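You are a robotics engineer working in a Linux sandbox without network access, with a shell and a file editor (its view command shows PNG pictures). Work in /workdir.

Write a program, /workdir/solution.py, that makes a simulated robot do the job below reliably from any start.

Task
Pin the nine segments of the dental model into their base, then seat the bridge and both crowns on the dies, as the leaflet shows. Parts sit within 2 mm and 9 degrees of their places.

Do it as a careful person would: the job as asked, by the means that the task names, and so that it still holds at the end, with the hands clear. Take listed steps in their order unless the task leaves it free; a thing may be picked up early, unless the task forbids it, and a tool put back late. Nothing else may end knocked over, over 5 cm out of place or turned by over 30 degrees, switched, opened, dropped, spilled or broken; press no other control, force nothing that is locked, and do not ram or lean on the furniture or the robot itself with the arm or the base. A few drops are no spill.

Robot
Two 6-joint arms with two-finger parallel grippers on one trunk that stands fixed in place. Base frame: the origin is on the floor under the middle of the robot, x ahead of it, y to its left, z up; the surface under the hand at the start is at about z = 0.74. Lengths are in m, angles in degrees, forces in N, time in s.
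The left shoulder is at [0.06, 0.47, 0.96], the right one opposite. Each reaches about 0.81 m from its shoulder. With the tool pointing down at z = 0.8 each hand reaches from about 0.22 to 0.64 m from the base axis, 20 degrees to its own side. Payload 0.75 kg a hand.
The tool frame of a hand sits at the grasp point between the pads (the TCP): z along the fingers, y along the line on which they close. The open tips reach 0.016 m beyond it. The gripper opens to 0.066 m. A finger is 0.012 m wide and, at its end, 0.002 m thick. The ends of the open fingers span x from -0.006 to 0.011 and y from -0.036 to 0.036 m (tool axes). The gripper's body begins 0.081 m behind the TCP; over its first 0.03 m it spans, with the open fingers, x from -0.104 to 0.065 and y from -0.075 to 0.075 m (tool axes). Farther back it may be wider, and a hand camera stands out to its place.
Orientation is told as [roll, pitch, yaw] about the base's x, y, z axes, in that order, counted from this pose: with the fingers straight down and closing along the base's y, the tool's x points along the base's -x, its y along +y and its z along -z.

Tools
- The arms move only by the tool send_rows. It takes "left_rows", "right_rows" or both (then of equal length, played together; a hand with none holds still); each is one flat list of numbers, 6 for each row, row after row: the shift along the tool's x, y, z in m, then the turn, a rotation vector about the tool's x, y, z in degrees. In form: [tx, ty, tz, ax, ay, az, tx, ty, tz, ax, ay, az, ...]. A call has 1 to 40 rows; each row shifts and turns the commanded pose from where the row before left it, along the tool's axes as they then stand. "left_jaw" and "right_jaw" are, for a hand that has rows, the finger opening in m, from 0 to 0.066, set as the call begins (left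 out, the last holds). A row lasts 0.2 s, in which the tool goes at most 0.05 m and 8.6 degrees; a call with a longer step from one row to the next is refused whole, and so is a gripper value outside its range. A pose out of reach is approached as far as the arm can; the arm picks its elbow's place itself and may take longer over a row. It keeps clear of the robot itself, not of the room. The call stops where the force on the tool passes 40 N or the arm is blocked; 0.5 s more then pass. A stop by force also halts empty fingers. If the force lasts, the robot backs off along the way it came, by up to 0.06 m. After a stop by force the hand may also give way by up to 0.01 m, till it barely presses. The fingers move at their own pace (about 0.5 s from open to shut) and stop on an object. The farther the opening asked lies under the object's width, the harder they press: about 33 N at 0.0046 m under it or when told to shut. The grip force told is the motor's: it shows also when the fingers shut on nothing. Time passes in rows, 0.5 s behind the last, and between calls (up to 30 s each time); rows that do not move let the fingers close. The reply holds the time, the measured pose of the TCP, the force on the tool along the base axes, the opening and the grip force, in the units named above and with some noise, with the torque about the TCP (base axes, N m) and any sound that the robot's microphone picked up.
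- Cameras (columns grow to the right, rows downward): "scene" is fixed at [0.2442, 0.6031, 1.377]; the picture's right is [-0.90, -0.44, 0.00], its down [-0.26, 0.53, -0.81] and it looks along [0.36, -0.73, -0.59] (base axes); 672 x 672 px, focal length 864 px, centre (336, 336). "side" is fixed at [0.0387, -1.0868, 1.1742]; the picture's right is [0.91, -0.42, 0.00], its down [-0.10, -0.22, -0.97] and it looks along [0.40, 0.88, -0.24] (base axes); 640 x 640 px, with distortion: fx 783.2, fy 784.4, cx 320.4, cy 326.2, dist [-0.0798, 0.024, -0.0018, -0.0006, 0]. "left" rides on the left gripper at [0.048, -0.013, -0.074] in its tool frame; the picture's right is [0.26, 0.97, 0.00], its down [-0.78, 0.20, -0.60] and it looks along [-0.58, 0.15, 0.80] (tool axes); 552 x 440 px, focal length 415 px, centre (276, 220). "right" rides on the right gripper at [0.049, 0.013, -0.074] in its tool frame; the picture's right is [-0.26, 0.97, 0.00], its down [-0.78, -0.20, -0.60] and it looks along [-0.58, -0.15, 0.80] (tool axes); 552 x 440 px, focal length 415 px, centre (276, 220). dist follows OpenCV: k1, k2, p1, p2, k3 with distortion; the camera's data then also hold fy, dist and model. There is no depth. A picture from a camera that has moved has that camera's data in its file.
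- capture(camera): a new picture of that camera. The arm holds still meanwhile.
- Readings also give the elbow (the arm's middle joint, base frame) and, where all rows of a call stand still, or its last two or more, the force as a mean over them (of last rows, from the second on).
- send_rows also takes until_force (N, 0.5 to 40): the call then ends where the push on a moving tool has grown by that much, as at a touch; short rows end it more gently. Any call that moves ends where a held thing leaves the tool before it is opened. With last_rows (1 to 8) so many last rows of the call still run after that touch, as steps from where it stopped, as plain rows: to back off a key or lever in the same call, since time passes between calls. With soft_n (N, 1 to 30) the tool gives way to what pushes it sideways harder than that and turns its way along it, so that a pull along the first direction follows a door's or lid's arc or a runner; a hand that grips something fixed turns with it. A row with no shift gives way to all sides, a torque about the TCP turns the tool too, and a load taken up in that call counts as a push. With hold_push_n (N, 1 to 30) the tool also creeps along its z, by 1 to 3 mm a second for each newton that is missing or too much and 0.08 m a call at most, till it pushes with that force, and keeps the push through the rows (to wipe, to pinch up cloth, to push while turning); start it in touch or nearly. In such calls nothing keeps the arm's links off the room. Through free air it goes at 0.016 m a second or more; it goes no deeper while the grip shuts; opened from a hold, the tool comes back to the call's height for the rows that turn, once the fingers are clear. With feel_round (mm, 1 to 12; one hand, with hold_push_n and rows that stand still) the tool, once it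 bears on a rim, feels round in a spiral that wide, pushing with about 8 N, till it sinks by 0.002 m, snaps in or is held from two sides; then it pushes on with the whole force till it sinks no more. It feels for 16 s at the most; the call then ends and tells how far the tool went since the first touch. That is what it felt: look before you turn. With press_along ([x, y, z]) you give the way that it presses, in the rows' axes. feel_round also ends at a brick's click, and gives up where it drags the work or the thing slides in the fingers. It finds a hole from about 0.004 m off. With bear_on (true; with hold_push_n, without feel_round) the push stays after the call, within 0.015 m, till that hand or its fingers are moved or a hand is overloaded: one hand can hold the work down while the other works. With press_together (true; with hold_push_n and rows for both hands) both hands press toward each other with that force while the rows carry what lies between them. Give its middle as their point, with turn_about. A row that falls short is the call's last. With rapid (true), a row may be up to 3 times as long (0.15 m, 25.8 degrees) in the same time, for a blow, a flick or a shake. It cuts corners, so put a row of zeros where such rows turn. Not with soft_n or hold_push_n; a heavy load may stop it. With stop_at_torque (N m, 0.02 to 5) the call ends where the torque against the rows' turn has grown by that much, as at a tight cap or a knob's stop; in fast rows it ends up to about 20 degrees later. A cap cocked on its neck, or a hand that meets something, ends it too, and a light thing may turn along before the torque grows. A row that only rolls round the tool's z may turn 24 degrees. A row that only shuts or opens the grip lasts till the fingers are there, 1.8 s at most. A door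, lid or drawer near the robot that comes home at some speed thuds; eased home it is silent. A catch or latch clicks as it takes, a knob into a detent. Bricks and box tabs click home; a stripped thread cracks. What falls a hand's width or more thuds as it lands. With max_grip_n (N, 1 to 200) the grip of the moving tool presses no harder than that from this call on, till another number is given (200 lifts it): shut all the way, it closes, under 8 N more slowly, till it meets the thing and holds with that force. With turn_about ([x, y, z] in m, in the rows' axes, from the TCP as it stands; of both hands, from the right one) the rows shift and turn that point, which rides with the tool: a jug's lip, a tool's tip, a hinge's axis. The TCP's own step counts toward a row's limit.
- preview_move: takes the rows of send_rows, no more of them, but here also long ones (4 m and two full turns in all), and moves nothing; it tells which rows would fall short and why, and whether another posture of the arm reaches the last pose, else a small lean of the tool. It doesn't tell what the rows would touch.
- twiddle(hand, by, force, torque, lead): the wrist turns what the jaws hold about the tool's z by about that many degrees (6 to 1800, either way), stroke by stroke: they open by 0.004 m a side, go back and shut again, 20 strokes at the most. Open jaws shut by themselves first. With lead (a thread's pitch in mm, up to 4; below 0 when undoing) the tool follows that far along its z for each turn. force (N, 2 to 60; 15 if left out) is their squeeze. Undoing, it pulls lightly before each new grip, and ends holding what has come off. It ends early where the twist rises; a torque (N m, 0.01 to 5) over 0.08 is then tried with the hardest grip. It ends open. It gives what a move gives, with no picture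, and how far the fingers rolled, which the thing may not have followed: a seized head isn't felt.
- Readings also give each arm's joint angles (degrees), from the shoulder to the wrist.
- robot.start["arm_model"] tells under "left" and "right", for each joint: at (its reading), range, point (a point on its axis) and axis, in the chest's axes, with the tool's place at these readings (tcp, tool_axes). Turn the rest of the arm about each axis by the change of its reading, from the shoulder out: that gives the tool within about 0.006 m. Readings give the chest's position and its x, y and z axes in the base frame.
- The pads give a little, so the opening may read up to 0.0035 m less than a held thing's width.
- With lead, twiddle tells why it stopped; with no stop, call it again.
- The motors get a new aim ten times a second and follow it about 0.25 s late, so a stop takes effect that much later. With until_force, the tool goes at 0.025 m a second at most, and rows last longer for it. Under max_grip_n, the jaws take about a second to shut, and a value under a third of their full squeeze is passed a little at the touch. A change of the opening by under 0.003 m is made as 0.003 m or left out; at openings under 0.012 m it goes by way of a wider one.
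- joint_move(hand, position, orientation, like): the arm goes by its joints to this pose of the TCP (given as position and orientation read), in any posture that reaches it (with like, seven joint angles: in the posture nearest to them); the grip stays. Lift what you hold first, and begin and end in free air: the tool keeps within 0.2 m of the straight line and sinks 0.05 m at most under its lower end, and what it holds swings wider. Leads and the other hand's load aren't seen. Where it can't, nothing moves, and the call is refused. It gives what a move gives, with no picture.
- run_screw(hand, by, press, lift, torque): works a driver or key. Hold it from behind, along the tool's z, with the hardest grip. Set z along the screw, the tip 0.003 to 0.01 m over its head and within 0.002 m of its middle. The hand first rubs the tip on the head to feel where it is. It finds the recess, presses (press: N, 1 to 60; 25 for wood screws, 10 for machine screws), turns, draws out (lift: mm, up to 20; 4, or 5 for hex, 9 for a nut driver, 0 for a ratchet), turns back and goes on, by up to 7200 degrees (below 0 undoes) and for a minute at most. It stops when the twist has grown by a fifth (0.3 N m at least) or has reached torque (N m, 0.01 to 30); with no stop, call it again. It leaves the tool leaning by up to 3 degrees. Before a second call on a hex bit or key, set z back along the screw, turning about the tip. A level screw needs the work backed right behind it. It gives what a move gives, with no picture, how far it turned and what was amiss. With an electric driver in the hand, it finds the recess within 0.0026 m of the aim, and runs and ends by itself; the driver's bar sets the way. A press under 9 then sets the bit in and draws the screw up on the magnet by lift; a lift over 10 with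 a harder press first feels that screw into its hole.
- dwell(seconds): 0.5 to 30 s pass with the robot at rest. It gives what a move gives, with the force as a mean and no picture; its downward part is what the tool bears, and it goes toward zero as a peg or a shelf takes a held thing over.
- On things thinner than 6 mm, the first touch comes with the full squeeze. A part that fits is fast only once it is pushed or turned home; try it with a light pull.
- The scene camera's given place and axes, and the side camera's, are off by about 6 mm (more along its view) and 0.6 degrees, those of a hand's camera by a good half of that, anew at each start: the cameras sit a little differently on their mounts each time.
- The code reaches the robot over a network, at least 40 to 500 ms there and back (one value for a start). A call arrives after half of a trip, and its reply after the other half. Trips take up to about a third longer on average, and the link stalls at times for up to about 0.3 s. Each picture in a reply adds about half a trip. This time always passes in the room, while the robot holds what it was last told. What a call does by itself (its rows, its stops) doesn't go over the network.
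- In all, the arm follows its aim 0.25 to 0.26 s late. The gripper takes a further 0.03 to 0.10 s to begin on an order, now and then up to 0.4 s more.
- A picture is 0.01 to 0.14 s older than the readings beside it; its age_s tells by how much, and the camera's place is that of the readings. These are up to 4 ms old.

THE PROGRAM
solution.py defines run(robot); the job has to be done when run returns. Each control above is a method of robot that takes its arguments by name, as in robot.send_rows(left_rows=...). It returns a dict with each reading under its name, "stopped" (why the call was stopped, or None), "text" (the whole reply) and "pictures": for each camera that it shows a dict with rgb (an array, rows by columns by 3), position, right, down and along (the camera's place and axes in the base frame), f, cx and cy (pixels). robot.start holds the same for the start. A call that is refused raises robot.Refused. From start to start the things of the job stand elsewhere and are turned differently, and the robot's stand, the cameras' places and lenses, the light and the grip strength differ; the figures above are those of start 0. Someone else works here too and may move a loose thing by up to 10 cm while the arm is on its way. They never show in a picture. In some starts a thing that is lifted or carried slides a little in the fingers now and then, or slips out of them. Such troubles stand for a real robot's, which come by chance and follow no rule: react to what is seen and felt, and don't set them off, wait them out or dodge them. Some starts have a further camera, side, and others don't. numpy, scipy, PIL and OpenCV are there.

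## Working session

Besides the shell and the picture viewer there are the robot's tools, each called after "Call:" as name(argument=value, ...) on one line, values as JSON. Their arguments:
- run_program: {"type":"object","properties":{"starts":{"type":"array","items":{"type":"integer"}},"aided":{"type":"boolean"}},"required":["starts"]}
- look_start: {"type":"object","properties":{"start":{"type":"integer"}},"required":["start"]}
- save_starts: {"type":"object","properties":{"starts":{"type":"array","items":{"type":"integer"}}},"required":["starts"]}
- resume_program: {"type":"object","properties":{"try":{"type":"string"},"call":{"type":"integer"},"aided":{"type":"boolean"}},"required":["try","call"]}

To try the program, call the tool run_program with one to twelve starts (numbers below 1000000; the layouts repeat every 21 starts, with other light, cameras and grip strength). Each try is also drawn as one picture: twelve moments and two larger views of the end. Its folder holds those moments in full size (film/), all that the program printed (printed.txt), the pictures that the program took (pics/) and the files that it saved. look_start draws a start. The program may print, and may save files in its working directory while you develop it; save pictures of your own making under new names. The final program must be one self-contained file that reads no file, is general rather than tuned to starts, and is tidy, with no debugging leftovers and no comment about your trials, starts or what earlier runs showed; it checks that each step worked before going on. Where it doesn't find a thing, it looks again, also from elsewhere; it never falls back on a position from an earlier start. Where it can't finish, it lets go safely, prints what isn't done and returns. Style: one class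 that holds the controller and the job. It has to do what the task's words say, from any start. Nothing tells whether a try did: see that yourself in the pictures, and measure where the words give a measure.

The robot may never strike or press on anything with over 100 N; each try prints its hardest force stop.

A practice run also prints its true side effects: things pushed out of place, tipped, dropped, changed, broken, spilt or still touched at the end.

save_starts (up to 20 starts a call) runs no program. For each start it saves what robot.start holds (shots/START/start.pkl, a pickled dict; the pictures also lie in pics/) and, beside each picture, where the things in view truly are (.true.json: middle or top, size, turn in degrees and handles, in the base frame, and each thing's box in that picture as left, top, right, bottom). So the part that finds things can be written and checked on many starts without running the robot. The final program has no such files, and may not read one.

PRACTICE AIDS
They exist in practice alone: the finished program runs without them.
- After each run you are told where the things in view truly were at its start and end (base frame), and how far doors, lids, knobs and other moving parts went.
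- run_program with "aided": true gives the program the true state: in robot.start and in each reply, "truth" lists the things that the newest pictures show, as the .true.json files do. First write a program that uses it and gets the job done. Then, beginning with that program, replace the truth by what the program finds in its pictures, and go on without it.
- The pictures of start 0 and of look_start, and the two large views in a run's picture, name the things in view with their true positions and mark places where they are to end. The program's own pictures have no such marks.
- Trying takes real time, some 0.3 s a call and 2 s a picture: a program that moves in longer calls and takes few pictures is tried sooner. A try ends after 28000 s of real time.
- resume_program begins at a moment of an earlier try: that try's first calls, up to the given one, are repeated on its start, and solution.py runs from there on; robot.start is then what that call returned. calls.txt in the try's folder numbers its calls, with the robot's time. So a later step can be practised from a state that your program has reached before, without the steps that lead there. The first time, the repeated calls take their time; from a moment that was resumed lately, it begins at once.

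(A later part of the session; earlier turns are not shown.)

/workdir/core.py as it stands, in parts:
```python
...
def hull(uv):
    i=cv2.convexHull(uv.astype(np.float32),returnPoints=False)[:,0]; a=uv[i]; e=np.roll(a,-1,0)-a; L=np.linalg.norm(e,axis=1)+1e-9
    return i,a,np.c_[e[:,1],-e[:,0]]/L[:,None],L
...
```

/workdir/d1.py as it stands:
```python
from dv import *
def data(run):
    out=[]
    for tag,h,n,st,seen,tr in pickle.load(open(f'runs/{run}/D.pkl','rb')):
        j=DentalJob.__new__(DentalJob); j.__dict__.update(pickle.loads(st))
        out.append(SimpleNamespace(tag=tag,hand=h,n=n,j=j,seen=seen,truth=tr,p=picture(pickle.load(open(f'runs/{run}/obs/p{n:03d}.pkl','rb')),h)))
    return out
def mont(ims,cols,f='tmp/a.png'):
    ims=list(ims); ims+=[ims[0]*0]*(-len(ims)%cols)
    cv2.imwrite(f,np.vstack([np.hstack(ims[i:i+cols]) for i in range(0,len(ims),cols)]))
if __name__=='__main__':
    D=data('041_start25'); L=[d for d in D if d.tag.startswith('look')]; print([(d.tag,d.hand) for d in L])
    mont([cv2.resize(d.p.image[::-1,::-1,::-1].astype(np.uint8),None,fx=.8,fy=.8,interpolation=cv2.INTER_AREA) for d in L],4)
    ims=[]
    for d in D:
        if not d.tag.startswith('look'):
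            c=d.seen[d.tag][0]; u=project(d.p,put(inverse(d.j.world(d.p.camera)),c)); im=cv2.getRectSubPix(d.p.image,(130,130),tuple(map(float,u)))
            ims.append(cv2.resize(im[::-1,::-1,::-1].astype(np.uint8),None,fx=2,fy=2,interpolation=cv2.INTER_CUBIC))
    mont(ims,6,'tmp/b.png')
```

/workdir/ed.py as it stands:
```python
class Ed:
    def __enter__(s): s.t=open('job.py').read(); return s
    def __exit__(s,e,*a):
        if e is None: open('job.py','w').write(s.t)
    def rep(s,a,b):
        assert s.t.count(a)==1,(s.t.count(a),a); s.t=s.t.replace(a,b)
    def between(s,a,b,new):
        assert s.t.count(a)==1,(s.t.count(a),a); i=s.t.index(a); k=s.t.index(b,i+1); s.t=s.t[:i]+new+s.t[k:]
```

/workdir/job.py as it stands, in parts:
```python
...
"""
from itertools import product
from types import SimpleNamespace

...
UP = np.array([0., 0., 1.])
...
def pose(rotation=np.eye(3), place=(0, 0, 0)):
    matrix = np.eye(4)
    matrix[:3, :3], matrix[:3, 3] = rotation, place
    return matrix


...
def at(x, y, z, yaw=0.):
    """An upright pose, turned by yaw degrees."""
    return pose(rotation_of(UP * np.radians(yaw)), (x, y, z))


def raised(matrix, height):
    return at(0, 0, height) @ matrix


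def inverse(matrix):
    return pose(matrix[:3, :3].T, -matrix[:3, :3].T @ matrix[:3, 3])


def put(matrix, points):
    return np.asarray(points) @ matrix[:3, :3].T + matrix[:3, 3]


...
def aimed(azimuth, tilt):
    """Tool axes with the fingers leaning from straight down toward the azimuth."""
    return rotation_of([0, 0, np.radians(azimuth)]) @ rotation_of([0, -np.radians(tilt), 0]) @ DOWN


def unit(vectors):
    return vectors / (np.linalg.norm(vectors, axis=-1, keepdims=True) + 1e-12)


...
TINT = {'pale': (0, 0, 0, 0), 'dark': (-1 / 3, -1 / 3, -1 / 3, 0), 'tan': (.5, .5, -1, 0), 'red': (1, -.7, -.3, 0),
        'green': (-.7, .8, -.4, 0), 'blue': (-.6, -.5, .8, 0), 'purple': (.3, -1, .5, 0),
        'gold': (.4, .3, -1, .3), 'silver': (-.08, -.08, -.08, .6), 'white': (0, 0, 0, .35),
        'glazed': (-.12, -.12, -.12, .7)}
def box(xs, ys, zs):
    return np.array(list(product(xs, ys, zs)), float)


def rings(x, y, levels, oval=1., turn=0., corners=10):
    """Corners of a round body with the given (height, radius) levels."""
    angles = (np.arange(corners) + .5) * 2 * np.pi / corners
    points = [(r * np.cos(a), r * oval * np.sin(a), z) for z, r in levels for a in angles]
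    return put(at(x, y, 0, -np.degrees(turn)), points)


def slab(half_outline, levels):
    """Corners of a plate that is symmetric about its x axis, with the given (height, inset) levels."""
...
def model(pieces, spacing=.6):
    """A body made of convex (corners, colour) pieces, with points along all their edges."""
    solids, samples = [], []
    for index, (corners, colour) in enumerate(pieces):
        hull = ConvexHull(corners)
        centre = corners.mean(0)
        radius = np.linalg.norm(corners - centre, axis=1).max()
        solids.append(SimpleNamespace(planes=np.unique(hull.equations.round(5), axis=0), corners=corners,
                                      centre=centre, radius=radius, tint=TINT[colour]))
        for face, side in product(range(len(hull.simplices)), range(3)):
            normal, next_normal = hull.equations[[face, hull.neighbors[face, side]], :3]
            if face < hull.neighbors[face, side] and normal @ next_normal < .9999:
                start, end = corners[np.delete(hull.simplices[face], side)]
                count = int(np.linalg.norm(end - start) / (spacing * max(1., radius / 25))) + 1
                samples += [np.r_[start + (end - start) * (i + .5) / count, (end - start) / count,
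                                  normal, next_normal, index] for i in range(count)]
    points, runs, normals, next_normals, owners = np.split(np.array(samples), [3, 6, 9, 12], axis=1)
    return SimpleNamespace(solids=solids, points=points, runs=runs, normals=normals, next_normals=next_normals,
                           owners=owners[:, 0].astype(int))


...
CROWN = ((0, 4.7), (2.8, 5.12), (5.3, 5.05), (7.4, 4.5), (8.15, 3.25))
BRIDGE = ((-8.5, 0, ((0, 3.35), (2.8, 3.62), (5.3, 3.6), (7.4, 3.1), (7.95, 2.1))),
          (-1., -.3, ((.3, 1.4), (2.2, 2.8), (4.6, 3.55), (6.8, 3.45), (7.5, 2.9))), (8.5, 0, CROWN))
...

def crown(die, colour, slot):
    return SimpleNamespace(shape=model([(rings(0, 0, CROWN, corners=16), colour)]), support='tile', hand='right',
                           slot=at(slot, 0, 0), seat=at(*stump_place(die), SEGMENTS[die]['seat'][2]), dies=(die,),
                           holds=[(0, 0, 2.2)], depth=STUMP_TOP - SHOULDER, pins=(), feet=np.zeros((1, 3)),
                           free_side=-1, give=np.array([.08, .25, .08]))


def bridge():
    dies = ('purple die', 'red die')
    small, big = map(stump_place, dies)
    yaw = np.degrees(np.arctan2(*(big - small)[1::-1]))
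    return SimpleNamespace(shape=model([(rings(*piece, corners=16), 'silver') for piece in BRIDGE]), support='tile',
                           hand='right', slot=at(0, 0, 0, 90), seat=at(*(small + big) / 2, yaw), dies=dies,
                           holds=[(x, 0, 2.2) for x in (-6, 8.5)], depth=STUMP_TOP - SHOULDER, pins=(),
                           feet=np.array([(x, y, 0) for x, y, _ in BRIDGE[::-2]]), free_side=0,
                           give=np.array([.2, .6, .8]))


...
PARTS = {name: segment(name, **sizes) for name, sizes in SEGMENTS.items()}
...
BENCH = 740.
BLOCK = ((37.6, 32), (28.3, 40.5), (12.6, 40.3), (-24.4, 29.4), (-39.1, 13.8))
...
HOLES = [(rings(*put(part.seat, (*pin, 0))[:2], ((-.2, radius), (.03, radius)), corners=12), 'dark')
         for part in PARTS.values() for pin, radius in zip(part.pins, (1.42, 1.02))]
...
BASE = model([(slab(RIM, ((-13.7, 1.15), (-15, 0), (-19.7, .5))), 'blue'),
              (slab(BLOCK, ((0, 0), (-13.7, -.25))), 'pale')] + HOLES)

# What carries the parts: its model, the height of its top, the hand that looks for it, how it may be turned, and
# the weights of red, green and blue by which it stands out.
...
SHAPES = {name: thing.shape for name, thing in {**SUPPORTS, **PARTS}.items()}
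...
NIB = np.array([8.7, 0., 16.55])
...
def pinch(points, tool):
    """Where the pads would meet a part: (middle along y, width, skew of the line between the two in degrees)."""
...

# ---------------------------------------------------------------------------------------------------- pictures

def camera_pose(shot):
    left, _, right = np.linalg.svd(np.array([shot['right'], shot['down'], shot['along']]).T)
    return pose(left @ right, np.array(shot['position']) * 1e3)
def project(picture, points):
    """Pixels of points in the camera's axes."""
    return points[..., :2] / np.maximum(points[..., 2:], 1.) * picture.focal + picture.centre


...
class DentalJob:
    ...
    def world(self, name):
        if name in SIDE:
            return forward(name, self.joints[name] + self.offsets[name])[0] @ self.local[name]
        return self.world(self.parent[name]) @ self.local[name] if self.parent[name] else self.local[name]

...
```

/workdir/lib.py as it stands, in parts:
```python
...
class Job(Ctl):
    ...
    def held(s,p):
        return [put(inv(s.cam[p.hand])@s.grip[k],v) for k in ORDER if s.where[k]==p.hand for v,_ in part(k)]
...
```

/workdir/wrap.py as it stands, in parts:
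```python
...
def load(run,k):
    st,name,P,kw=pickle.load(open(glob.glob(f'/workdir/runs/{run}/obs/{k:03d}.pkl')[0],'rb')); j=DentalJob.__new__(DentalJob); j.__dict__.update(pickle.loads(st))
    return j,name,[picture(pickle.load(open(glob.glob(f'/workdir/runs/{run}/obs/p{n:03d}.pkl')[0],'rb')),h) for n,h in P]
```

View /workdir/tmp/a.png

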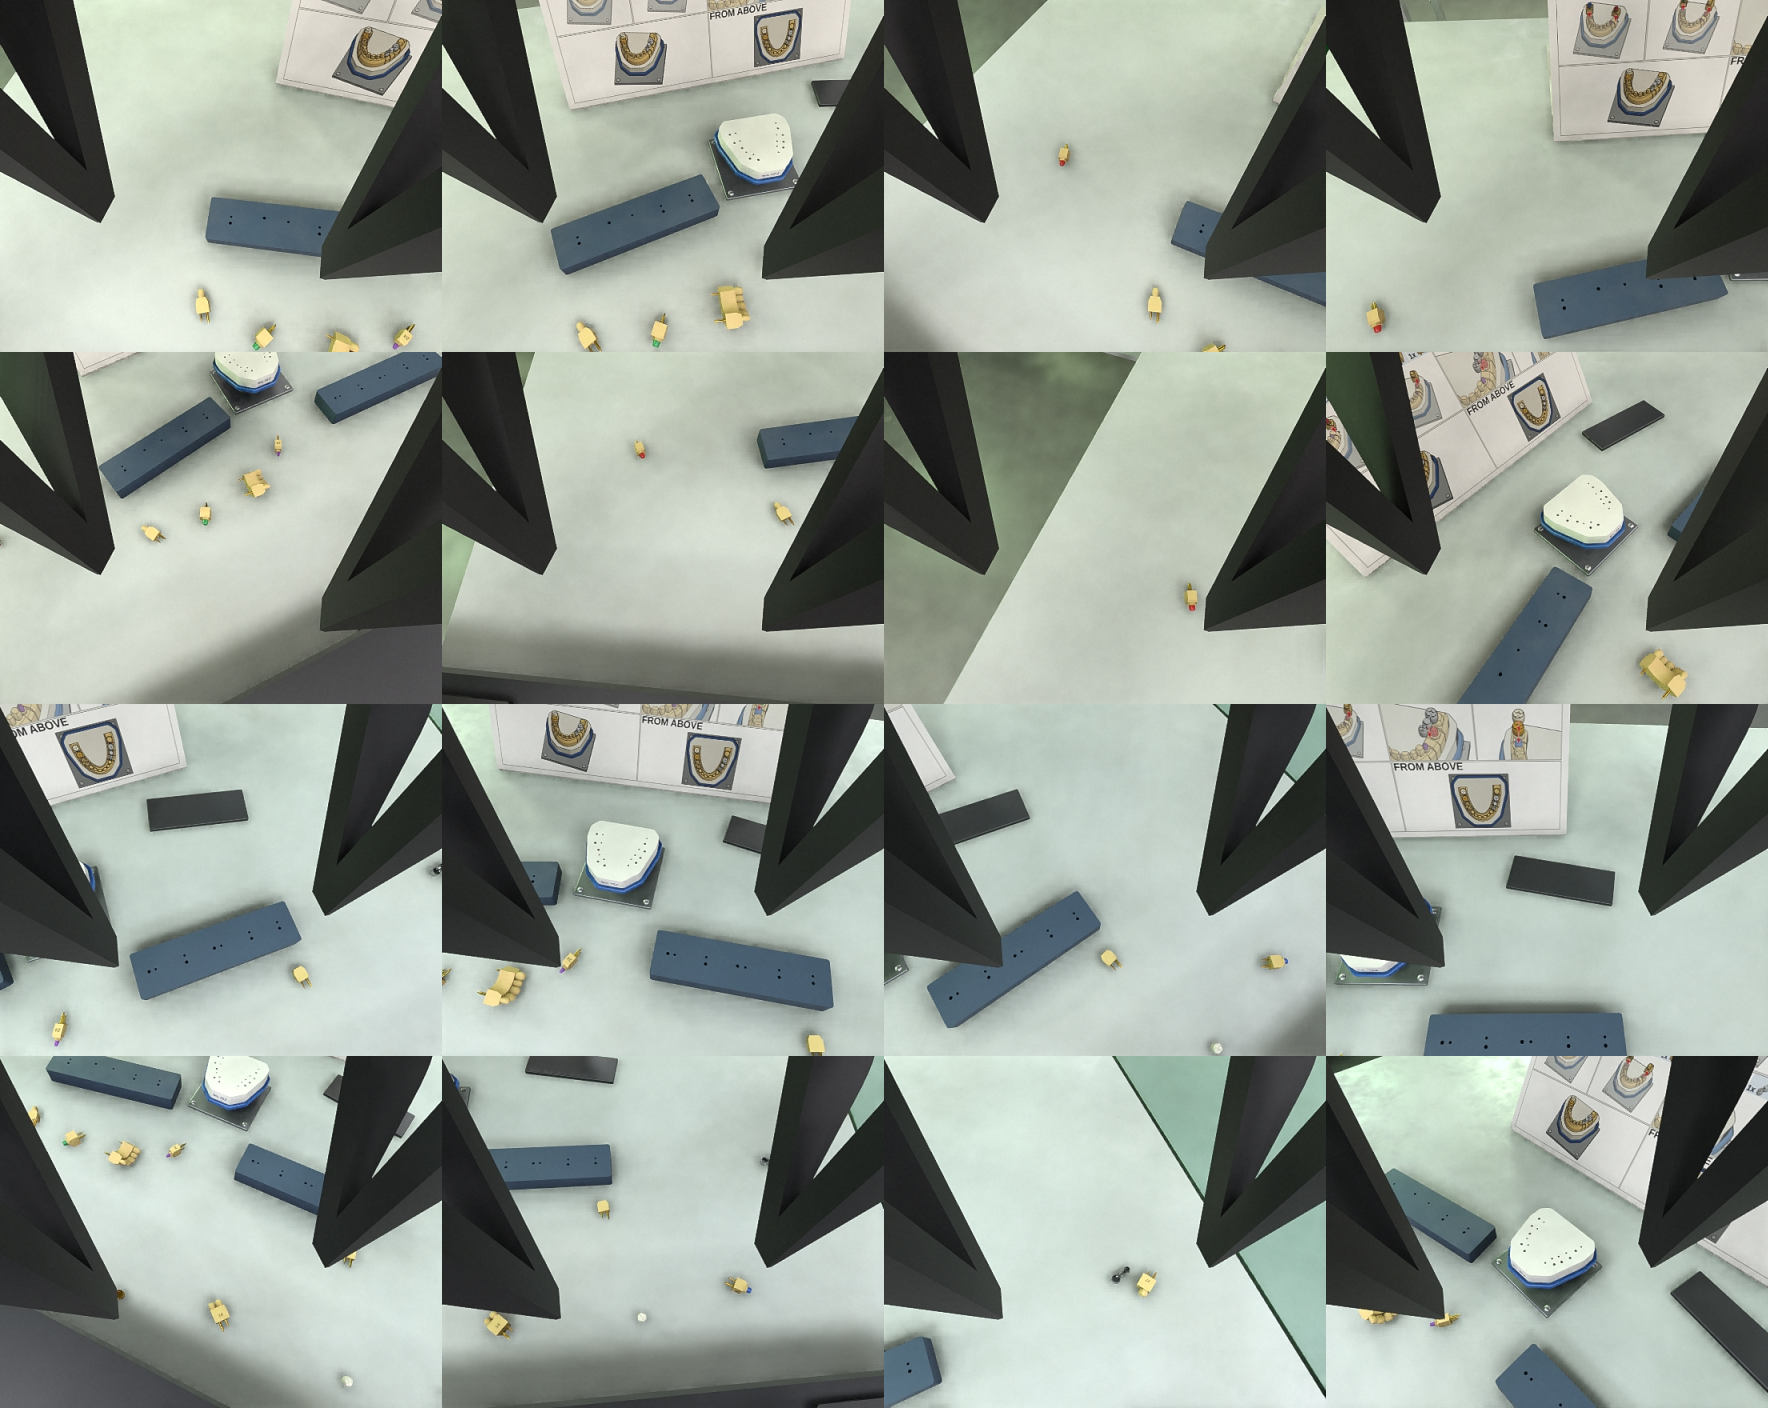

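View /workdir/tmp/b.png

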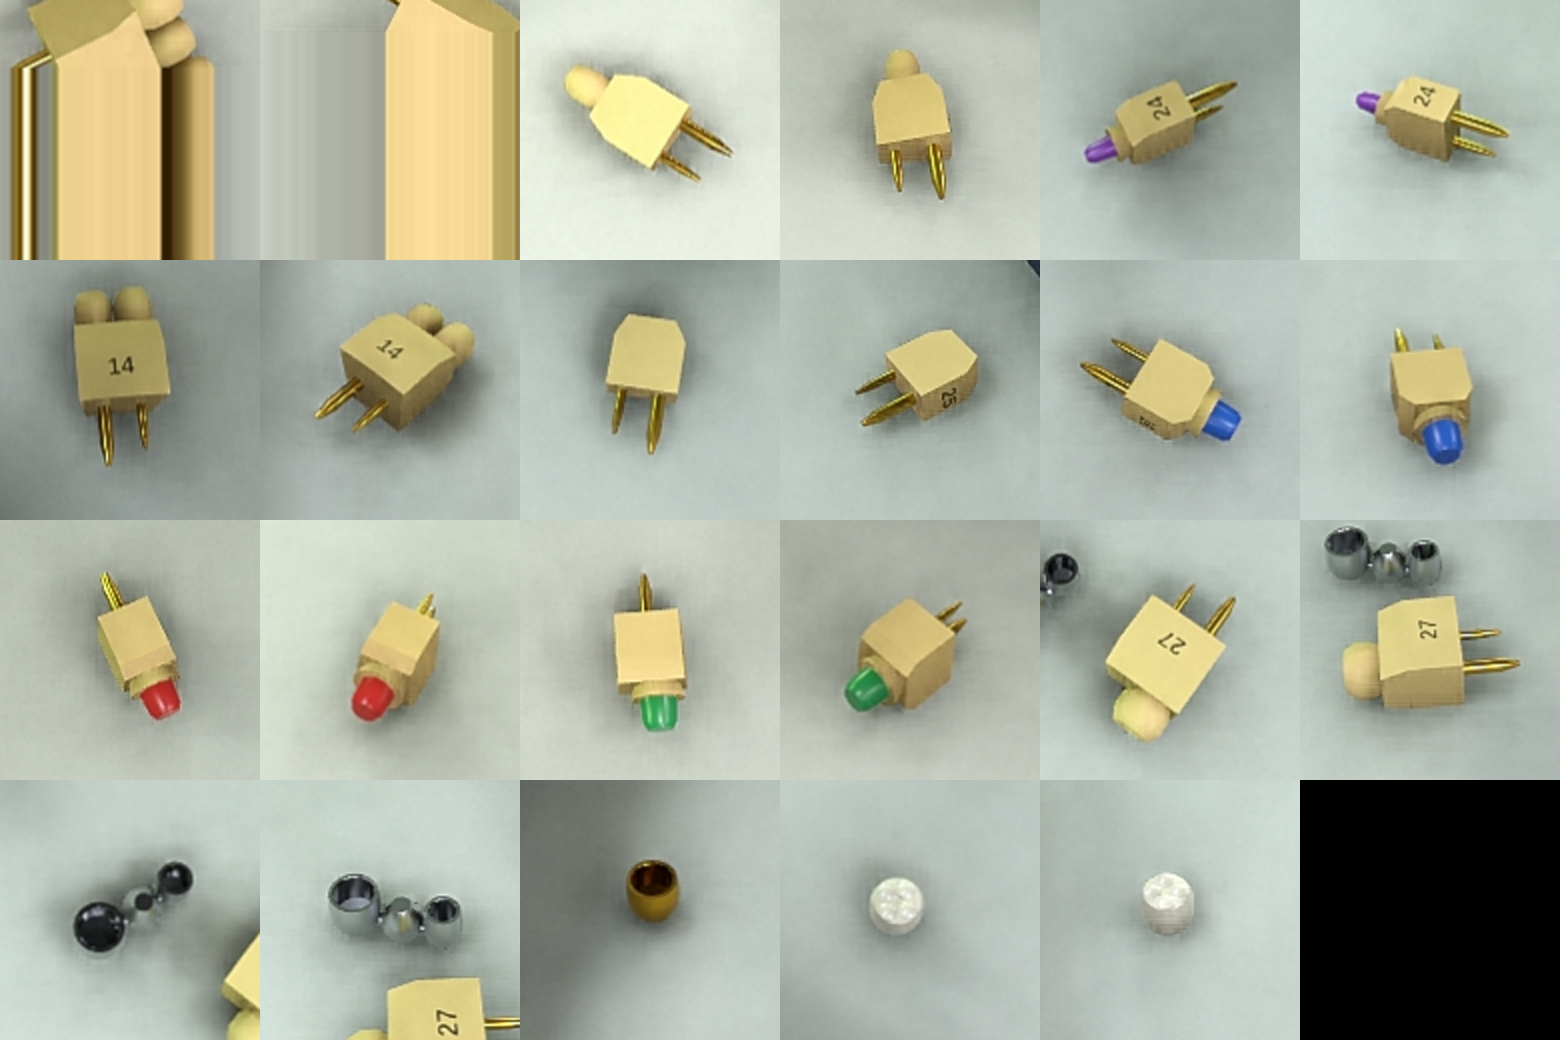

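```bash
cd /workdir && grep -n "cap \|Trying\|moved" runs/041_start25/full.txt | tail -32 | cut -c1-90 | grep -B2 -A2 "Trying\|moved"; python - <<'E'
from dv import *
L=pickle.load(open('runs/041_start25/calls.pkl','rb')); ns=[c[0] for c in L]
miss=[n for n in range(1,ns[-1]) if n not in ns]; print(miss)
for c in L:
    if 644<=c[0]<=648 or miss[0]-3<=c[0]<=miss[0]+2: print(c[0],c[1],c[2].get('hand'),c[2].get('position'),c[2].get('orientation'),c[3].get('left_position'),c[3].get('right_position'),c[3].get('right_joint angles'))
E
sed -n '770,780p' runs/041_start25/calls.txt | cut -c1-250
python - <<'E'
import pickle
for r,n,h in(('040_start14',633,'left'),('040_start17',590,'left'),('034_start6',343,'right')):
    for c in pickle.load(open(f'/workdir/runs/{r}/calls.pkl','rb')):
        if n-2<=c[0]<=n+2: print(r,c[0],c[1],c[3].get(h+'_position'))
E
```

```text
331:cap look6 right 635
332:cap look7 right 639
333:  ## moved 646 front teeth segment (array([379.,  50., 750.]), -4.0) -> [375.  50. 750
334:  ## moved 647 front teeth segment (array([375.,  50., 750.]), -4.0) -> [307.  60. 750
335:cap front teeth segment left 648
336:cap front teeth segment left 654
--
353:cap silver bridge right 756
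354:cap silver bridge right 762
355:Trying a move was refused (it found no way there; nothing moved)
356:cap gold crown right 776
357:cap white crown right 782
[771]
644 joint_move left [0.3706, 0.0945, 0.9556] [2.3, 7.6, -22.5] [0.3696, 0.0987, 0.9471] [0.3554, -0.1502, 1.0257] [46.1, 17.1, 0.0, 73.6, 2.6, 92.1, 50.9]
645 joint_move left [0.3718, 0.0524, 0.851] [0.8, 13.8, -51.6] [0.3699, 0.0572, 0.8423] [0.3553, -0.1503, 1.0258] [46.1, 17.1, 0.0, 73.7, 2.6, 92.1, 50.9]
646 joint_move left [0.3734, 0.0569, 0.8271] [0.2, 14.4, -50.9] [0.3697, 0.0565, 0.822] [0.3552, -0.1503, 1.0258] [46.1, 17.1, 0.0, 73.7, 2.6, 92.1, 50.9]
647 dwell None None None [0.3705, 0.0573, 0.8205] [0.355, -0.1503, 1.0258] [46.1, 17.1, 0.0, 73.7, 2.6, 92.1, 50.9]
648 capture None None None None None None
768 joint_move right [0.4145, -0.2406, 0.8535] [5.2, 0.9, 61.0] [0.3506, 0.1556, 1.0324] [0.4088, -0.2445, 0.8462] [30.8, 24.7, 0.0, 98.3, 4.9, 61.8, -32.7]
769 joint_move right [0.3362, -0.1227, 0.8526] [3.4, 7.8, 65.9] [0.3507, 0.1556, 1.0327] [0.3316, -0.1272, 0.8454] [51.0, 31.3, 0.0, 87.2, 1.3, 71.1, -15.6]
770 joint_move right [0.2174, -0.0361, 0.8512] [-2.2, 13.2, 69.6] [0.3505, 0.1556, 1.033] [0.2143, -0.0417, 0.8432] [71.1, 38.1, 0.0, 76.1, -2.0, 80.5, 1.1]
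772 joint_move right [0.2251, -0.0513, 0.8581] [4.6, 0.6, 96.2] [0.3506, 0.1556, 1.0333] [0.2223, -0.0537, 0.8433] [67.2, 30.2, 0.0, 89.2, 3.7, 65.6, -30.4]
773 joint_move right [0.2356, -0.0703, 0.8583] [-2.3, -10.2, 120.4] [0.351, 0.1557, 1.0336] [0.2321, -0.0722, 0.8458] [63.4, 22.1, 0.0, 103.0, 9.1, 49.6, -62.3]
770 737.0 s joint_move
771 738.2 s joint_move
772 739.4 s joint_move
773 740.4 s joint_move
774 741.4 s dwell
775 741.5 s capture
776 742.5 s joint_move
777 743.7 s joint_move
778 744.9 s joint_move
779 745.8 s joint_move
780 746.9 s dwell
040_start14 631 joint_move [0.4358, 0.0754, 0.8297]
040_start14 632 dwell [0.4358, 0.0753, 0.83]
040_start14 633 joint_move [0.4363, 0.0734, 0.8688]
040_start14 634 send_rows [0.4358, 0.074, 0.869]
040_start14 635 joint_move [0.424, 0.0831, 0.8595]
040_start17 588 joint_move [0.5534, -0.0074, 0.8492]
040_start17 589 joint_move [0.5498, -0.0101, 0.8388]
040_start17 590 joint_move [0.5501, -0.0101, 0.8387]
040_start17 591 send_rows [0.5488, -0.0099, 0.838]
040_start17 592 joint_move [0.5493, -0.01, 0.8388]
034_start6 341 capture None
034_start6 342 joint_move [0.3961, -0.0967, 0.8248]
034_start6 343 joint_move [0.3965, -0.0965, 0.8666]
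034_start6 344 send_rows [0.3965, -0.0964, 0.8666]
034_start6 345 joint_move [0.394, -0.1247, 0.856]
```

```bash
cd /workdir && cp job.py tmp/job_041.py && cat > t2.py <<'E'
from d1 import *
D=data('041_start25'); ims=[]
for d in D:
    if (d.tag,d.hand) in (('look1','left'),('look7','left'),('look1','right'),('look7','right')):
        T=inverse(d.j.world(d.p.camera))@d.j.world('base'); c=project(d.p,put(T,(0,0,-25)))
        k=4; im=cv2.resize(cv2.getRectSubPix(d.p.image,(160,160),tuple(map(float,c)))[...,::-1].astype(np.uint8),None,fx=k,fy=k,interpolation=cv2.INTER_CUBIC)
        for P in (box((-48,48),(-48,48),(-40,)),):
            for u in project(d.p,put(T,P)): cv2.circle(im,tuple(((u-c+80)*k).astype(int).tolist()),3,(0,0,255),-1)
        ims.append(im)
mont(ims,2)
E
python t2.py
```

```text
(no output)
```

View /workdir/tmp/a.png

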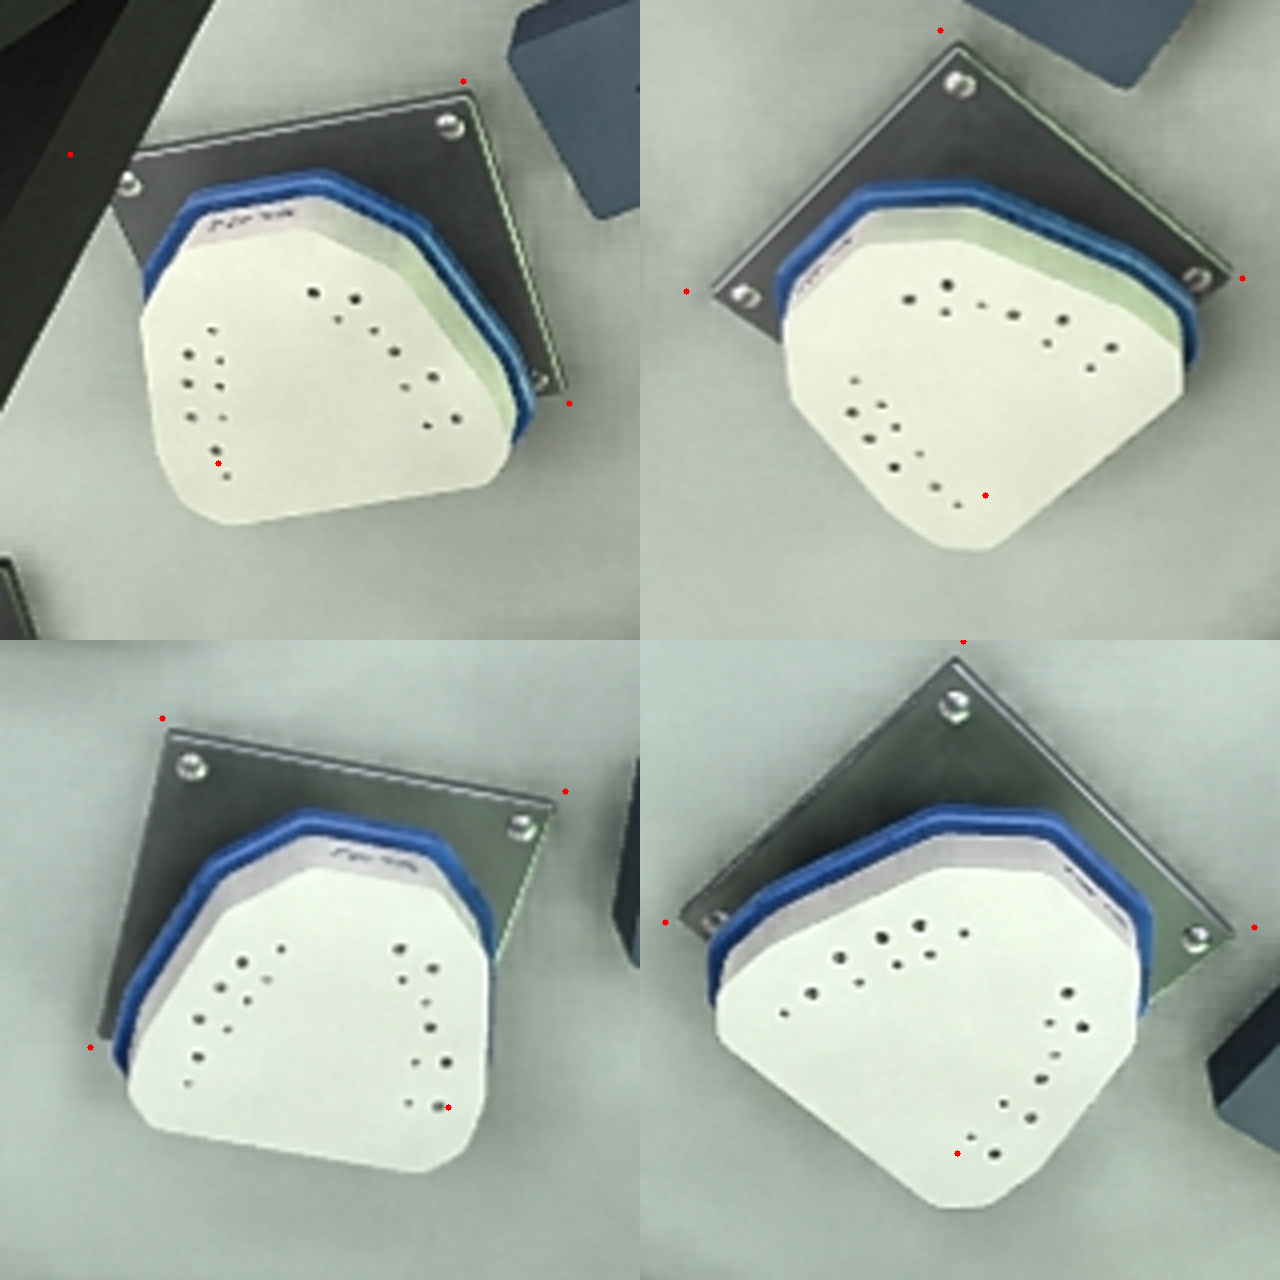

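```bash
cd /workdir && python - <<'E'
from ed import Ed
with Ed() as e:
    e.rep("from itertools import product\n","from functools import lru_cache\nfrom itertools import product\n")
    # ---- models
    e.rep("""def crown(die, colour, slot):
    return SimpleNamespace(shape=model([(rings(0, 0, CROWN, corners=16), colour)]), support='tile', hand='right',
""","""def mouth(x, y, radius):
    return rings(x, y, ((-.03, radius), (.2, radius)), corners=12), 'dark'


def crown(die, colour, slot):
    shape = model([(rings(0, 0, CROWN, corners=16), colour), mouth(0, 0, 3.7)])
    return SimpleNamespace(shape=shape, support='tile', hand='right',
""")
    e.rep("""    return SimpleNamespace(shape=model([(rings(*piece, corners=16), 'silver') for piece in BRIDGE]), support='tile',
""","""    shape = model([(rings(*piece, corners=16), 'silver') for piece in BRIDGE] + [mouth(-8.5, 0, 2.3), mouth(8.5, 0, 3.7)])
    return SimpleNamespace(shape=shape, support='tile',
""")
    e.rep("""              (slab(BLOCK, ((0, 0), (-13.7, -.25))), 'pale')] + HOLES)
""","""              (slab(BLOCK, ((0, 0), (-13.7, -.25))), 'pale')] + HOLES)
FOOT = model([(box((-47, 47), (-47, 47), (-43.7, -38)), 'dark'), (rings(0, 0, ((-38, 28), (-20, 28))), 'dark')])
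""")
    e.rep("""    return SimpleNamespace(solids=solids, points=points, runs=runs, normals=normals, next_normals=next_normals,
                           owners=owners[:, 0].astype(int))
""","""    middle = np.average([solid.centre for solid in solids], 0, [solid.volume for solid in solids])
    return SimpleNamespace(solids=solids, points=points, runs=runs, normals=normals, next_normals=next_normals,
                           owners=owners[:, 0].astype(int), middle=middle)
""")
    e.rep("centre=centre, radius=radius, tint=TINT[colour]))","centre=centre, radius=radius, volume=hull.volume, tint=TINT[colour]))")
    e.rep("""

# ---------------------------------------------------------------------------------------------------- pictures
""",'''

@lru_cache(maxsize=None)
def rests(name):
    """The poses in which a part can lie on a level surface, with its middle over the origin."""
    shape, found = SHAPES[name], []
    faces = ConvexHull(np.vstack([solid.corners for solid in shape.solids]) - shape.middle).equations
    for *normal, offset in faces[np.argsort(-faces[:, 3])]:
        up = -np.array(normal)
        if (faces @ np.r_[up * offset, 1]).max() < 1e-6 and all(rest[2, :3] @ up < .9 for rest in found):
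            ahead = np.eye(3)[2 * int(abs(up[2]) < .9)]
            ahead = unit(ahead - (ahead @ up) * up)
            found.append(pose([ahead, np.cross(up, ahead), up], -offset * UP) @ at(*-shape.middle))
    return found


def settle(name, place):
    """How a part that is let go in a pose will lie: the number of its rest, its pose, and how sure that is."""
    middle = SHAPES[name].middle
    efforts = np.array([(np.arccos(np.clip(rest[2, :3] @ place[2, :3], -1, 1)) + .01) * put(rest, middle)[2]
                        for rest in rests(name)])
    number = efforts.argmin()
    turn = place[:3, :3] @ rests(name)[number][:3, :3].T
    yaw = np.degrees(np.arctan2(turn[1, 0] - turn[0, 1], turn[0, 0] + turn[1, 1]))
    return number, at(*put(place, middle)[:2], BENCH, yaw) @ rests(name)[number], 1 - efforts[number] / np.sort(efforts)[1]


def rest_of(name, place):
    """The number of the rest that a part is in; None for one that stands upright."""
    return None if place[2, 2] > .9 else settle(name, place)[0]


def holding_poses(name, rest):
    """Tool poses at a standing part's holds, or with the fingertips just over the surface that it lies on."""
    part = PARTS[name]
    if rest is None:
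        return [pose(aimed(azimuth, tilt), hold) @ at(*-NIB)
                for azimuth, tilt, hold in product(range(0, 360, 5), range(25, 61, 5), part.holds)]
    along = [(x, y, z) for x, y, _ in part.holds[-2:] for z in np.arange(3, part.shape.points[:, 2].max() + 1, 2.5)]
    spots = np.unique(put(rests(name)[rest], along)[:, :2].round(), axis=0)
    return [pose(aimed(azimuth, tilt), (*spot, 1.5 + 5 * abs(np.sin(np.radians(tilt))))) @ at(5, 0, 0) @ at(*-NIB)
            for azimuth, tilt, spot in product(range(0, 360, 15), (-39, -35, -20, 0, 20, 35, 42, 48), spots)]


@lru_cache(maxsize=None)
def grips(name, rest):
    """The firm grips on a part in a rest: their cost, the tool's pose in the part's axes, and the width held."""
    lying = np.eye(4) if rest is None else rests(name)[rest]
    points, found = put(lying, SHAPES[name].points), []
    for tool in holding_poses(name, rest):
        middle, width, skew = pinch(points, tool)
        if width < 2 or skew > 20:
            continue
        nib = put(tool, NIB)
        cost = (max(skew, pinch(points, raised(tool, -.7))[2]) / 8) ** 2
        # A part that gets narrower by turning or sliding in the fingers will do so.
        turned = [pinch(points, at(*nib, turn) @ at(*-nib) @ tool)[1] for turn in (-24, 24)]
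        cost += 4 * max(width - min(turned) - .35, 0)
        if rest is None:
            cost += np.hypot(*nib[:2]) / 10
        else:
            cost += 4 * np.ptp([pinch(points, tool @ at(x, 0, z))[1] for x, z in ((-1, -2), (1, -2), (0, 1.5))])
        if cost < 9:
            found.append(SimpleNamespace(cost=cost, tool=inverse(lying) @ tool @ at(0, middle, 0), width=width))
    return found


# ---------------------------------------------------------------------------------------------------- pictures
''')
E
cat > t3.py <<'E'
from dv import *
for k in PARTS:
    t=time.time(); R=rests(k); print(k,len(grips(k,None)),'%.1fs'%(time.time()-t))
    for i,r in enumerate(R):
        t=time.time(); G=grips(k,i) if r[2,2]<.9 else []
        print('   down',-r[2,:3],'h %.1f'%put(r,SHAPES[k].middle)[2],len(G),'min %.1f'%min([g.cost for g in G]+[99]),'%.1fs'%(time.time()-t))
E
python t3.py
```

```text
front teeth segment 132 2.3s
   down [ 0.15 -0.92  0.36] h 9.4 610 min 1.7 6.0s
   down [0.02 0.97 0.23] h 9.5 817 min 1.5 6.4s
   down [-0.18 -0.98 -0.  ] h 10.0 1040 min 1.5 5.2s
   down [0.   0.01 1.  ] h 13.5 18 min 4.2 0.3s
   down [ 0.11 -0.66 -0.74] h 13.9 26 min 2.7 2.5s
canine segment 576 0.3s
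   down [-1.    0.09 -0.02] h 3.7 131 min 0.9 1.1s
   down [ 0.99  0.11 -0.02] h 3.7 133 min 1.3 1.1s
   down [ 0.   -0.96  0.29] h 6.4 134 min 0.1 1.1s
   down [0.   0.96 0.29] h 6.5 125 min 0.2 1.0s
   down [ 0.56 -0.74  0.37] h 7.4 2 min 5.7 0.7s
   down [-0. -0.  1.] h 13.3 77 min 0.0 0.1s
purple die 576 0.3s
   down [-1.    0.08 -0.  ] h 3.6 139 min 0.5 1.0s
   down [ 1.    0.07 -0.  ] h 3.6 138 min 0.4 1.0s
   down [-0. -1. -0.] h 6.7 184 min 0.4 0.8s
   down [-0.  1. -0.] h 6.8 128 min 1.1 1.1s
   down [-0.   -0.88  0.47] h 7.0 186 min 0.0 0.7s
   down [-0.    0.9   0.45] h 7.1 133 min 1.5 0.7s
   down [-0. -0.  1.] h 12.2 92 min 0.8 0.2s
premolar segment 548 0.7s
   down [0.   0.98 0.22] h 6.7 368 min 1.3 2.4s
   down [-0.   -0.97  0.26] h 6.8 469 min 0.2 2.8s
   down [ 0.99  0.13 -0.01] h 7.5 67 min 3.0 1.9s
   down [-0.99  0.11 -0.02] h 7.6 91 min 2.2 1.9s
   down [-0.01 -0.    1.  ] h 12.2 101 min 0.7 0.3s
   down [-0.45  0.01  0.89] h 13.6 243 min 2.4 1.5s
   down [0.45 0.02 0.89] h 13.6 208 min 2.6 1.2s
bare ridge segment 219 0.2s
   down [ 1.    0.05 -0.  ] h 3.5 149 min 0.2 0.6s
   down [-1.    0.04 -0.  ] h 3.5 151 min 0.2 0.7s
   down [-0. -0.  1.] h 6.5 81 min 0.2 0.1s
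   down [ 0. -1. -0.] h 6.7 97 min 0.2 0.4s
   down [ 0.  1. -0.] h 6.8 82 min 1.3 0.4s
   down [ 0.   -0.87  0.49] h 7.1 115 min 0.0 0.4s
   down [0.   0.87 0.49] h 7.2 90 min 1.0 0.4s
blue die 576 0.3s
   down [-1.    0.06 -0.  ] h 5.4 123 min 0.7 0.9s
   down [ 1.    0.07 -0.  ] h 5.4 121 min 0.6 0.9s
   down [ 0. -1. -0.] h 6.7 190 min 0.3 0.8s
   down [ 0.  1. -0.] h 6.8 134 min 1.0 0.9s
   down [-0. -0.  1.] h 11.6 34 min 0.6 0.1s
red die 576 0.3s
   down [-1.    0.06 -0.  ] h 5.4 123 min 0.7 1.0s
   down [ 1.    0.06 -0.  ] h 5.4 127 min 0.7 0.9s
   down [-0. -1. -0.] h 6.7 187 min 0.2 0.8s
   down [-0.  1. -0.] h 6.8 139 min 1.0 0.8s
   down [-0. -0.  1.] h 11.6 34 min 0.4 0.1s
green die 576 0.3s
   down [ 1.    0.06 -0.  ] h 6.1 123 min 1.2 0.9s
   down [-1.    0.06 -0.  ] h 6.4 129 min 0.8 1.0s
   down [-0. -1. -0.] h 6.7 167 min 0.6 0.9s
   down [-0.  1. -0.] h 6.8 126 min 1.0 0.9s
   down [-0.54  0.64  0.55] h 8.5 228 min 1.1 0.7s
   down [ 0.7  -0.51  0.5 ] h 8.9 348 min 0.9 0.7s
   down [-0. -0.  1.] h 11.7 42 min 0.4 0.1s
back molar segment 576 0.3s
   down [-0.    0.99  0.14] h 6.9 190 min 0.5 1.1s
   down [-0.04 -0.99  0.16] h 6.9 182 min 0.9 1.2s
   down [-1.    0.08 -0.  ] h 7.4 111 min 0.2 1.2s
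   down [1.   0.08 0.  ] h 8.2 125 min 0.8 1.0s
   down [0.74 0.06 0.67] h 9.5 80 min 2.5 0.8s
   down [-0. -0.  1.] h 12.3 36 min 1.8 0.1s
silver bridge 193 0.5s
   down [-0.01 -0.    1.  ] h 3.5 85 min 0.4 0.3s
   down [-0.08 -1.    0.03] h 4.4 158 min 0.3 0.8s
   down [-0.08  1.    0.03] h 4.6 149 min 0.3 0.8s
   down [-0. -0. -1.] h 4.6 0 min 99.0 0.0s
   down [ 0.97 -0.    0.25] h 11.1 338 min 0.2 0.7s
   down [-1.   -0.    0.01] h 14.2 259 min 0.1 0.5s
gold crown 576 0.3s
   down [-0. -0.  1.] h 3.5 192 min 0.4 0.2s
   down [-0. -0. -1.] h 4.7 0 min 99.0 0.0s
   down [ 0.68 -0.68  0.25] h 5.0 331 min 0.4 0.4s
   down [-0.68  0.68  0.25] h 5.0 331 min 0.4 0.4s
   down [-0.37 -0.89  0.25] h 5.0 331 min 0.4 0.4s
   down [0.89 0.37 0.25] h 5.0 331 min 0.4 0.5s
   down [-0.    0.97  0.25] h 5.0 329 min 0.4 0.4s
   down [-0.97 -0.    0.25] h 5.0 329 min 0.4 0.4s
white crown 576 0.3s
   down [-0. -0.  1.] h 3.5 192 min 0.4 0.2s
   down [-0. -0. -1.] h 4.7 0 min 99.0 0.0s
   down [ 0.68 -0.68  0.25] h 5.0 331 min 0.4 0.4s
   down [-0.68  0.68  0.25] h 5.0 331 min 0.4 0.4s
   down [-0.37 -0.89  0.25] h 5.0 331 min 0.4 0.4s
   down [0.89 0.37 0.25] h 5.0 331 min 0.4 0.4s
   down [-0.    0.97  0.25] h 5.0 329 min 0.4 0.4s
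   down [-0.97 -0.    0.25] h 5.0 329 min 0.4 0.4s
```

```bash
cd /workdir && python - <<'E'
from ed import Ed
with Ed() as e:
    e.rep("""    solids, samples = [], []
""","""    solids, samples, cones = [], [], []
""")
    e.rep("centre=centre, radius=radius, volume=hull.volume, tint=TINT[colour]))\n","centre=centre, radius=radius, tint=TINT[colour]))\n        cones += [np.r_[(face.sum(0) + centre) / 4, abs(np.linalg.det(face - centre))] for face in corners[hull.simplices]]\n")
    e.rep("""    middle = np.average([solid.centre for solid in solids], 0, [solid.volume for solid in solids])
""","""    middle = np.average(np.array(cones)[:, :3], 0, np.array(cones)[:, 3])
""")
E
cat > t3.py <<'E'
from dv import *
for k in PARTS:
    print(k,SHAPES[k].middle,*['%s%.1f'%(str((-r[2,:3]).round(1)).replace(' ',',').replace(',,',','),put(r,SHAPES[k].middle)[2]) for r in rests(k)])
E
python t3.py; python - <<'E'
from d1 import *
D=data('041_start25')
for d in D:
    if d.tag in PARTS:
        print([ (t['name'],t['centre'],t['yaw'],t.get('tilt'),t.get('foot_top_z')) for t in d.truth or [] if t['name']==d.tag])
E
```

```text
front teeth segment [ 0.2  -0.2   8.64] [,0.2,-0.9,0.4]9.3 [-0.2,-1.,-0.,]9.5 [,0.,1.,-0.]10.2 [,0.,-0.6,-0.8]12.7 [0.,0.,1.]14.7
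canine segment [ 0.   -0.37  8.92] [-1.,,0.1,-0.,]3.7 [,1.,,0.1,-0.,]3.7 [,0.,-1.,-0.]6.4 [,0.,1.,-0.]7.1 [-0.,-0.,1.]14.4
purple die [-0.   -0.31  6.58] [-1.,,0.1,-0.,]3.6 [,1.,,0.1,-0.,]3.6 [-0.,-1.,-0.]6.4 [-0.,1.,-0.]7.1 [-0.,-0.,1.]13.4
premolar segment [-0.04 -0.37  9.15] [-0.1,-1.,-0.,]6.8 [,0.,1.,-0.]7.1 [,1.,,0.1,-0.,]7.5 [-1.,,0.1,-0.,]7.6 [-0.,-0.,1.]13.3 [-0.5,0.,,0.9]14.6
bare ridge segment [ 0.   -0.25  6.28] [,1.,0.,-0.]3.5 [-1.,0.,-0.]3.5 [,0.,-1.,-0.]6.5 [,0.,1.,-0.]7.0 [-0.,-0.,1.]7.7 [0.,0.9,0.5]8.0
blue die [-0.01 -0.16  7.27] [-1.,,0.1,-0.,]5.4 [,1.,,0.1,-0.,]5.4 [,0.,-1.,-0.]6.6 [,0.,1.,-0.]6.9 [-0.,-0.,1.]12.7
red die [-0.01 -0.16  7.27] [-1.,,0.1,-0.,]5.4 [,1.,,0.1,-0.,]5.4 [-0.,-1.,-0.]6.6 [-0.,1.,-0.]6.9 [-0.,-0.,1.]12.7
green die [ 0.12 -0.14  7.14] [,1.,,0.1,-0.,]6.2 [-1.,,0.1,-0.,]6.4 [-0.,-1.,-0.]6.6 [-0.,1.,-0.]6.9 [-0.5,0.6,0.6]9.3 [,0.6,-0.6,0.5]9.5 [-0.,-0.,1.]12.9
back molar segment [-0.34 -0.24  8.64] [-0.,-1.,-0.]6.8 [-0.,1.,-0.]7.0 [-1.,,0.1,-0.,]7.5 [1.,0.1,0.,]8.2 [0.7,0.1,0.7]10.3 [-0.,-0.,1.]13.4
silver bridge [ 2.18 -0.06  3.95] [-0.,-0.,-1.]4.0 [-0.,-0.,1.]4.2 [-0.1,-1.,,0.,]4.5 [-0.1,1.,,0.,]4.6 [,1.,-0.,,0.2]11.3 [-1.,-0.,,0.2]14.1
gold crown [-0.    0.    3.85] [-0.,-0.,-1.]3.9 [-0.,-0.,1.]4.3 [0.9,0.4,0.,]5.0 [,0.4,-0.9,0.,]5.0 [-0.7,-0.7,0.,]5.0 [-1.,-0.,0.]5.0 [-0.7,0.7,0.,]5.0 [0.4,0.9,0.,]5.0 [,0.9,-0.4,0.,]5.0
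white crown [-0.    0.    3.85] [-0.,-0.,-1.]3.9 [-0.,-0.,1.]4.3 [0.9,0.4,0.,]5.0 [,0.4,-0.9,0.,]5.0 [-0.7,-0.7,0.,]5.0 [-1.,-0.,0.]5.0 [-0.7,0.7,0.,]5.0 [0.4,0.9,0.,]5.0 [,0.9,-0.4,0.,]5.0
[('front teeth segment', [0.307, 0.06, 0.75], -15.0, 90, [0.736, 0.763])]
[('front teeth segment', [0.307, 0.06, 0.75], -15.0, 90, [0.736, 0.763])]
[('canine segment', [0.377, 0.187, 0.743], -61.0, 90, [0.739, 0.748])]
[('canine segment', [0.377, 0.187, 0.743], -61.0, 90, [0.739, 0.748])]
[('purple die', [0.418, -0.008, 0.747], 63.0, 90, [0.74, 0.754])]
[('purple die', [0.418, -0.008, 0.747], 63.0, 90, [0.74, 0.754])]
[('premolar segment', [0.251, -0.152, 0.747], -40.0, 90, [0.74, 0.754])]
[('premolar segment', [0.251, -0.152, 0.747], -40.0, 90, [0.74, 0.754])]
[('bare ridge segment', [0.381, -0.261, 0.743], -81.0, 90, [0.739, 0.748])]
[('bare ridge segment', [0.381, -0.261, 0.743], -81.0, 90, [0.739, 0.748])]
[('blue die', [0.277, -0.412, 0.745], 150.0, 90, [0.739, 0.752])]
[('blue die', [0.277, -0.412, 0.745], 150.0, 90, [0.739, 0.752])]
[('red die', [0.463, 0.373, 0.747], -65.0, 90, [0.74, 0.754])]
[('red die', [0.463, 0.373, 0.747], -65.0, 90, [0.74, 0.754])]
[('green die', [0.373, 0.119, 0.747], -119.0, 90, [0.74, 0.754])]
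[('green die', [0.373, 0.119, 0.747], -119.0, 90, [0.74, 0.754])]
[('back molar segment', [0.426, -0.508, 0.747], 33.0, 90, [0.74, 0.754])]
[('back molar segment', [0.426, -0.508, 0.747], 33.0, 90, [0.74, 0.754])]
[('silver bridge', [0.446, -0.484, 0.744], 106.0, 180, [0.74, 0.748])]
[('silver bridge', [0.446, -0.484, 0.744], 106.0, 180, [0.74, 0.748])]
[('gold crown', [0.224, -0.042, 0.744], -8.0, 180, [0.74, 0.748])]
[('white crown', [0.25, -0.3, 0.744], -58.0, 0, [0.74, 0.748])]
[('white crown', [0.25, -0.3, 0.744], -58.0, 0, [0.74, 0.748])]
```

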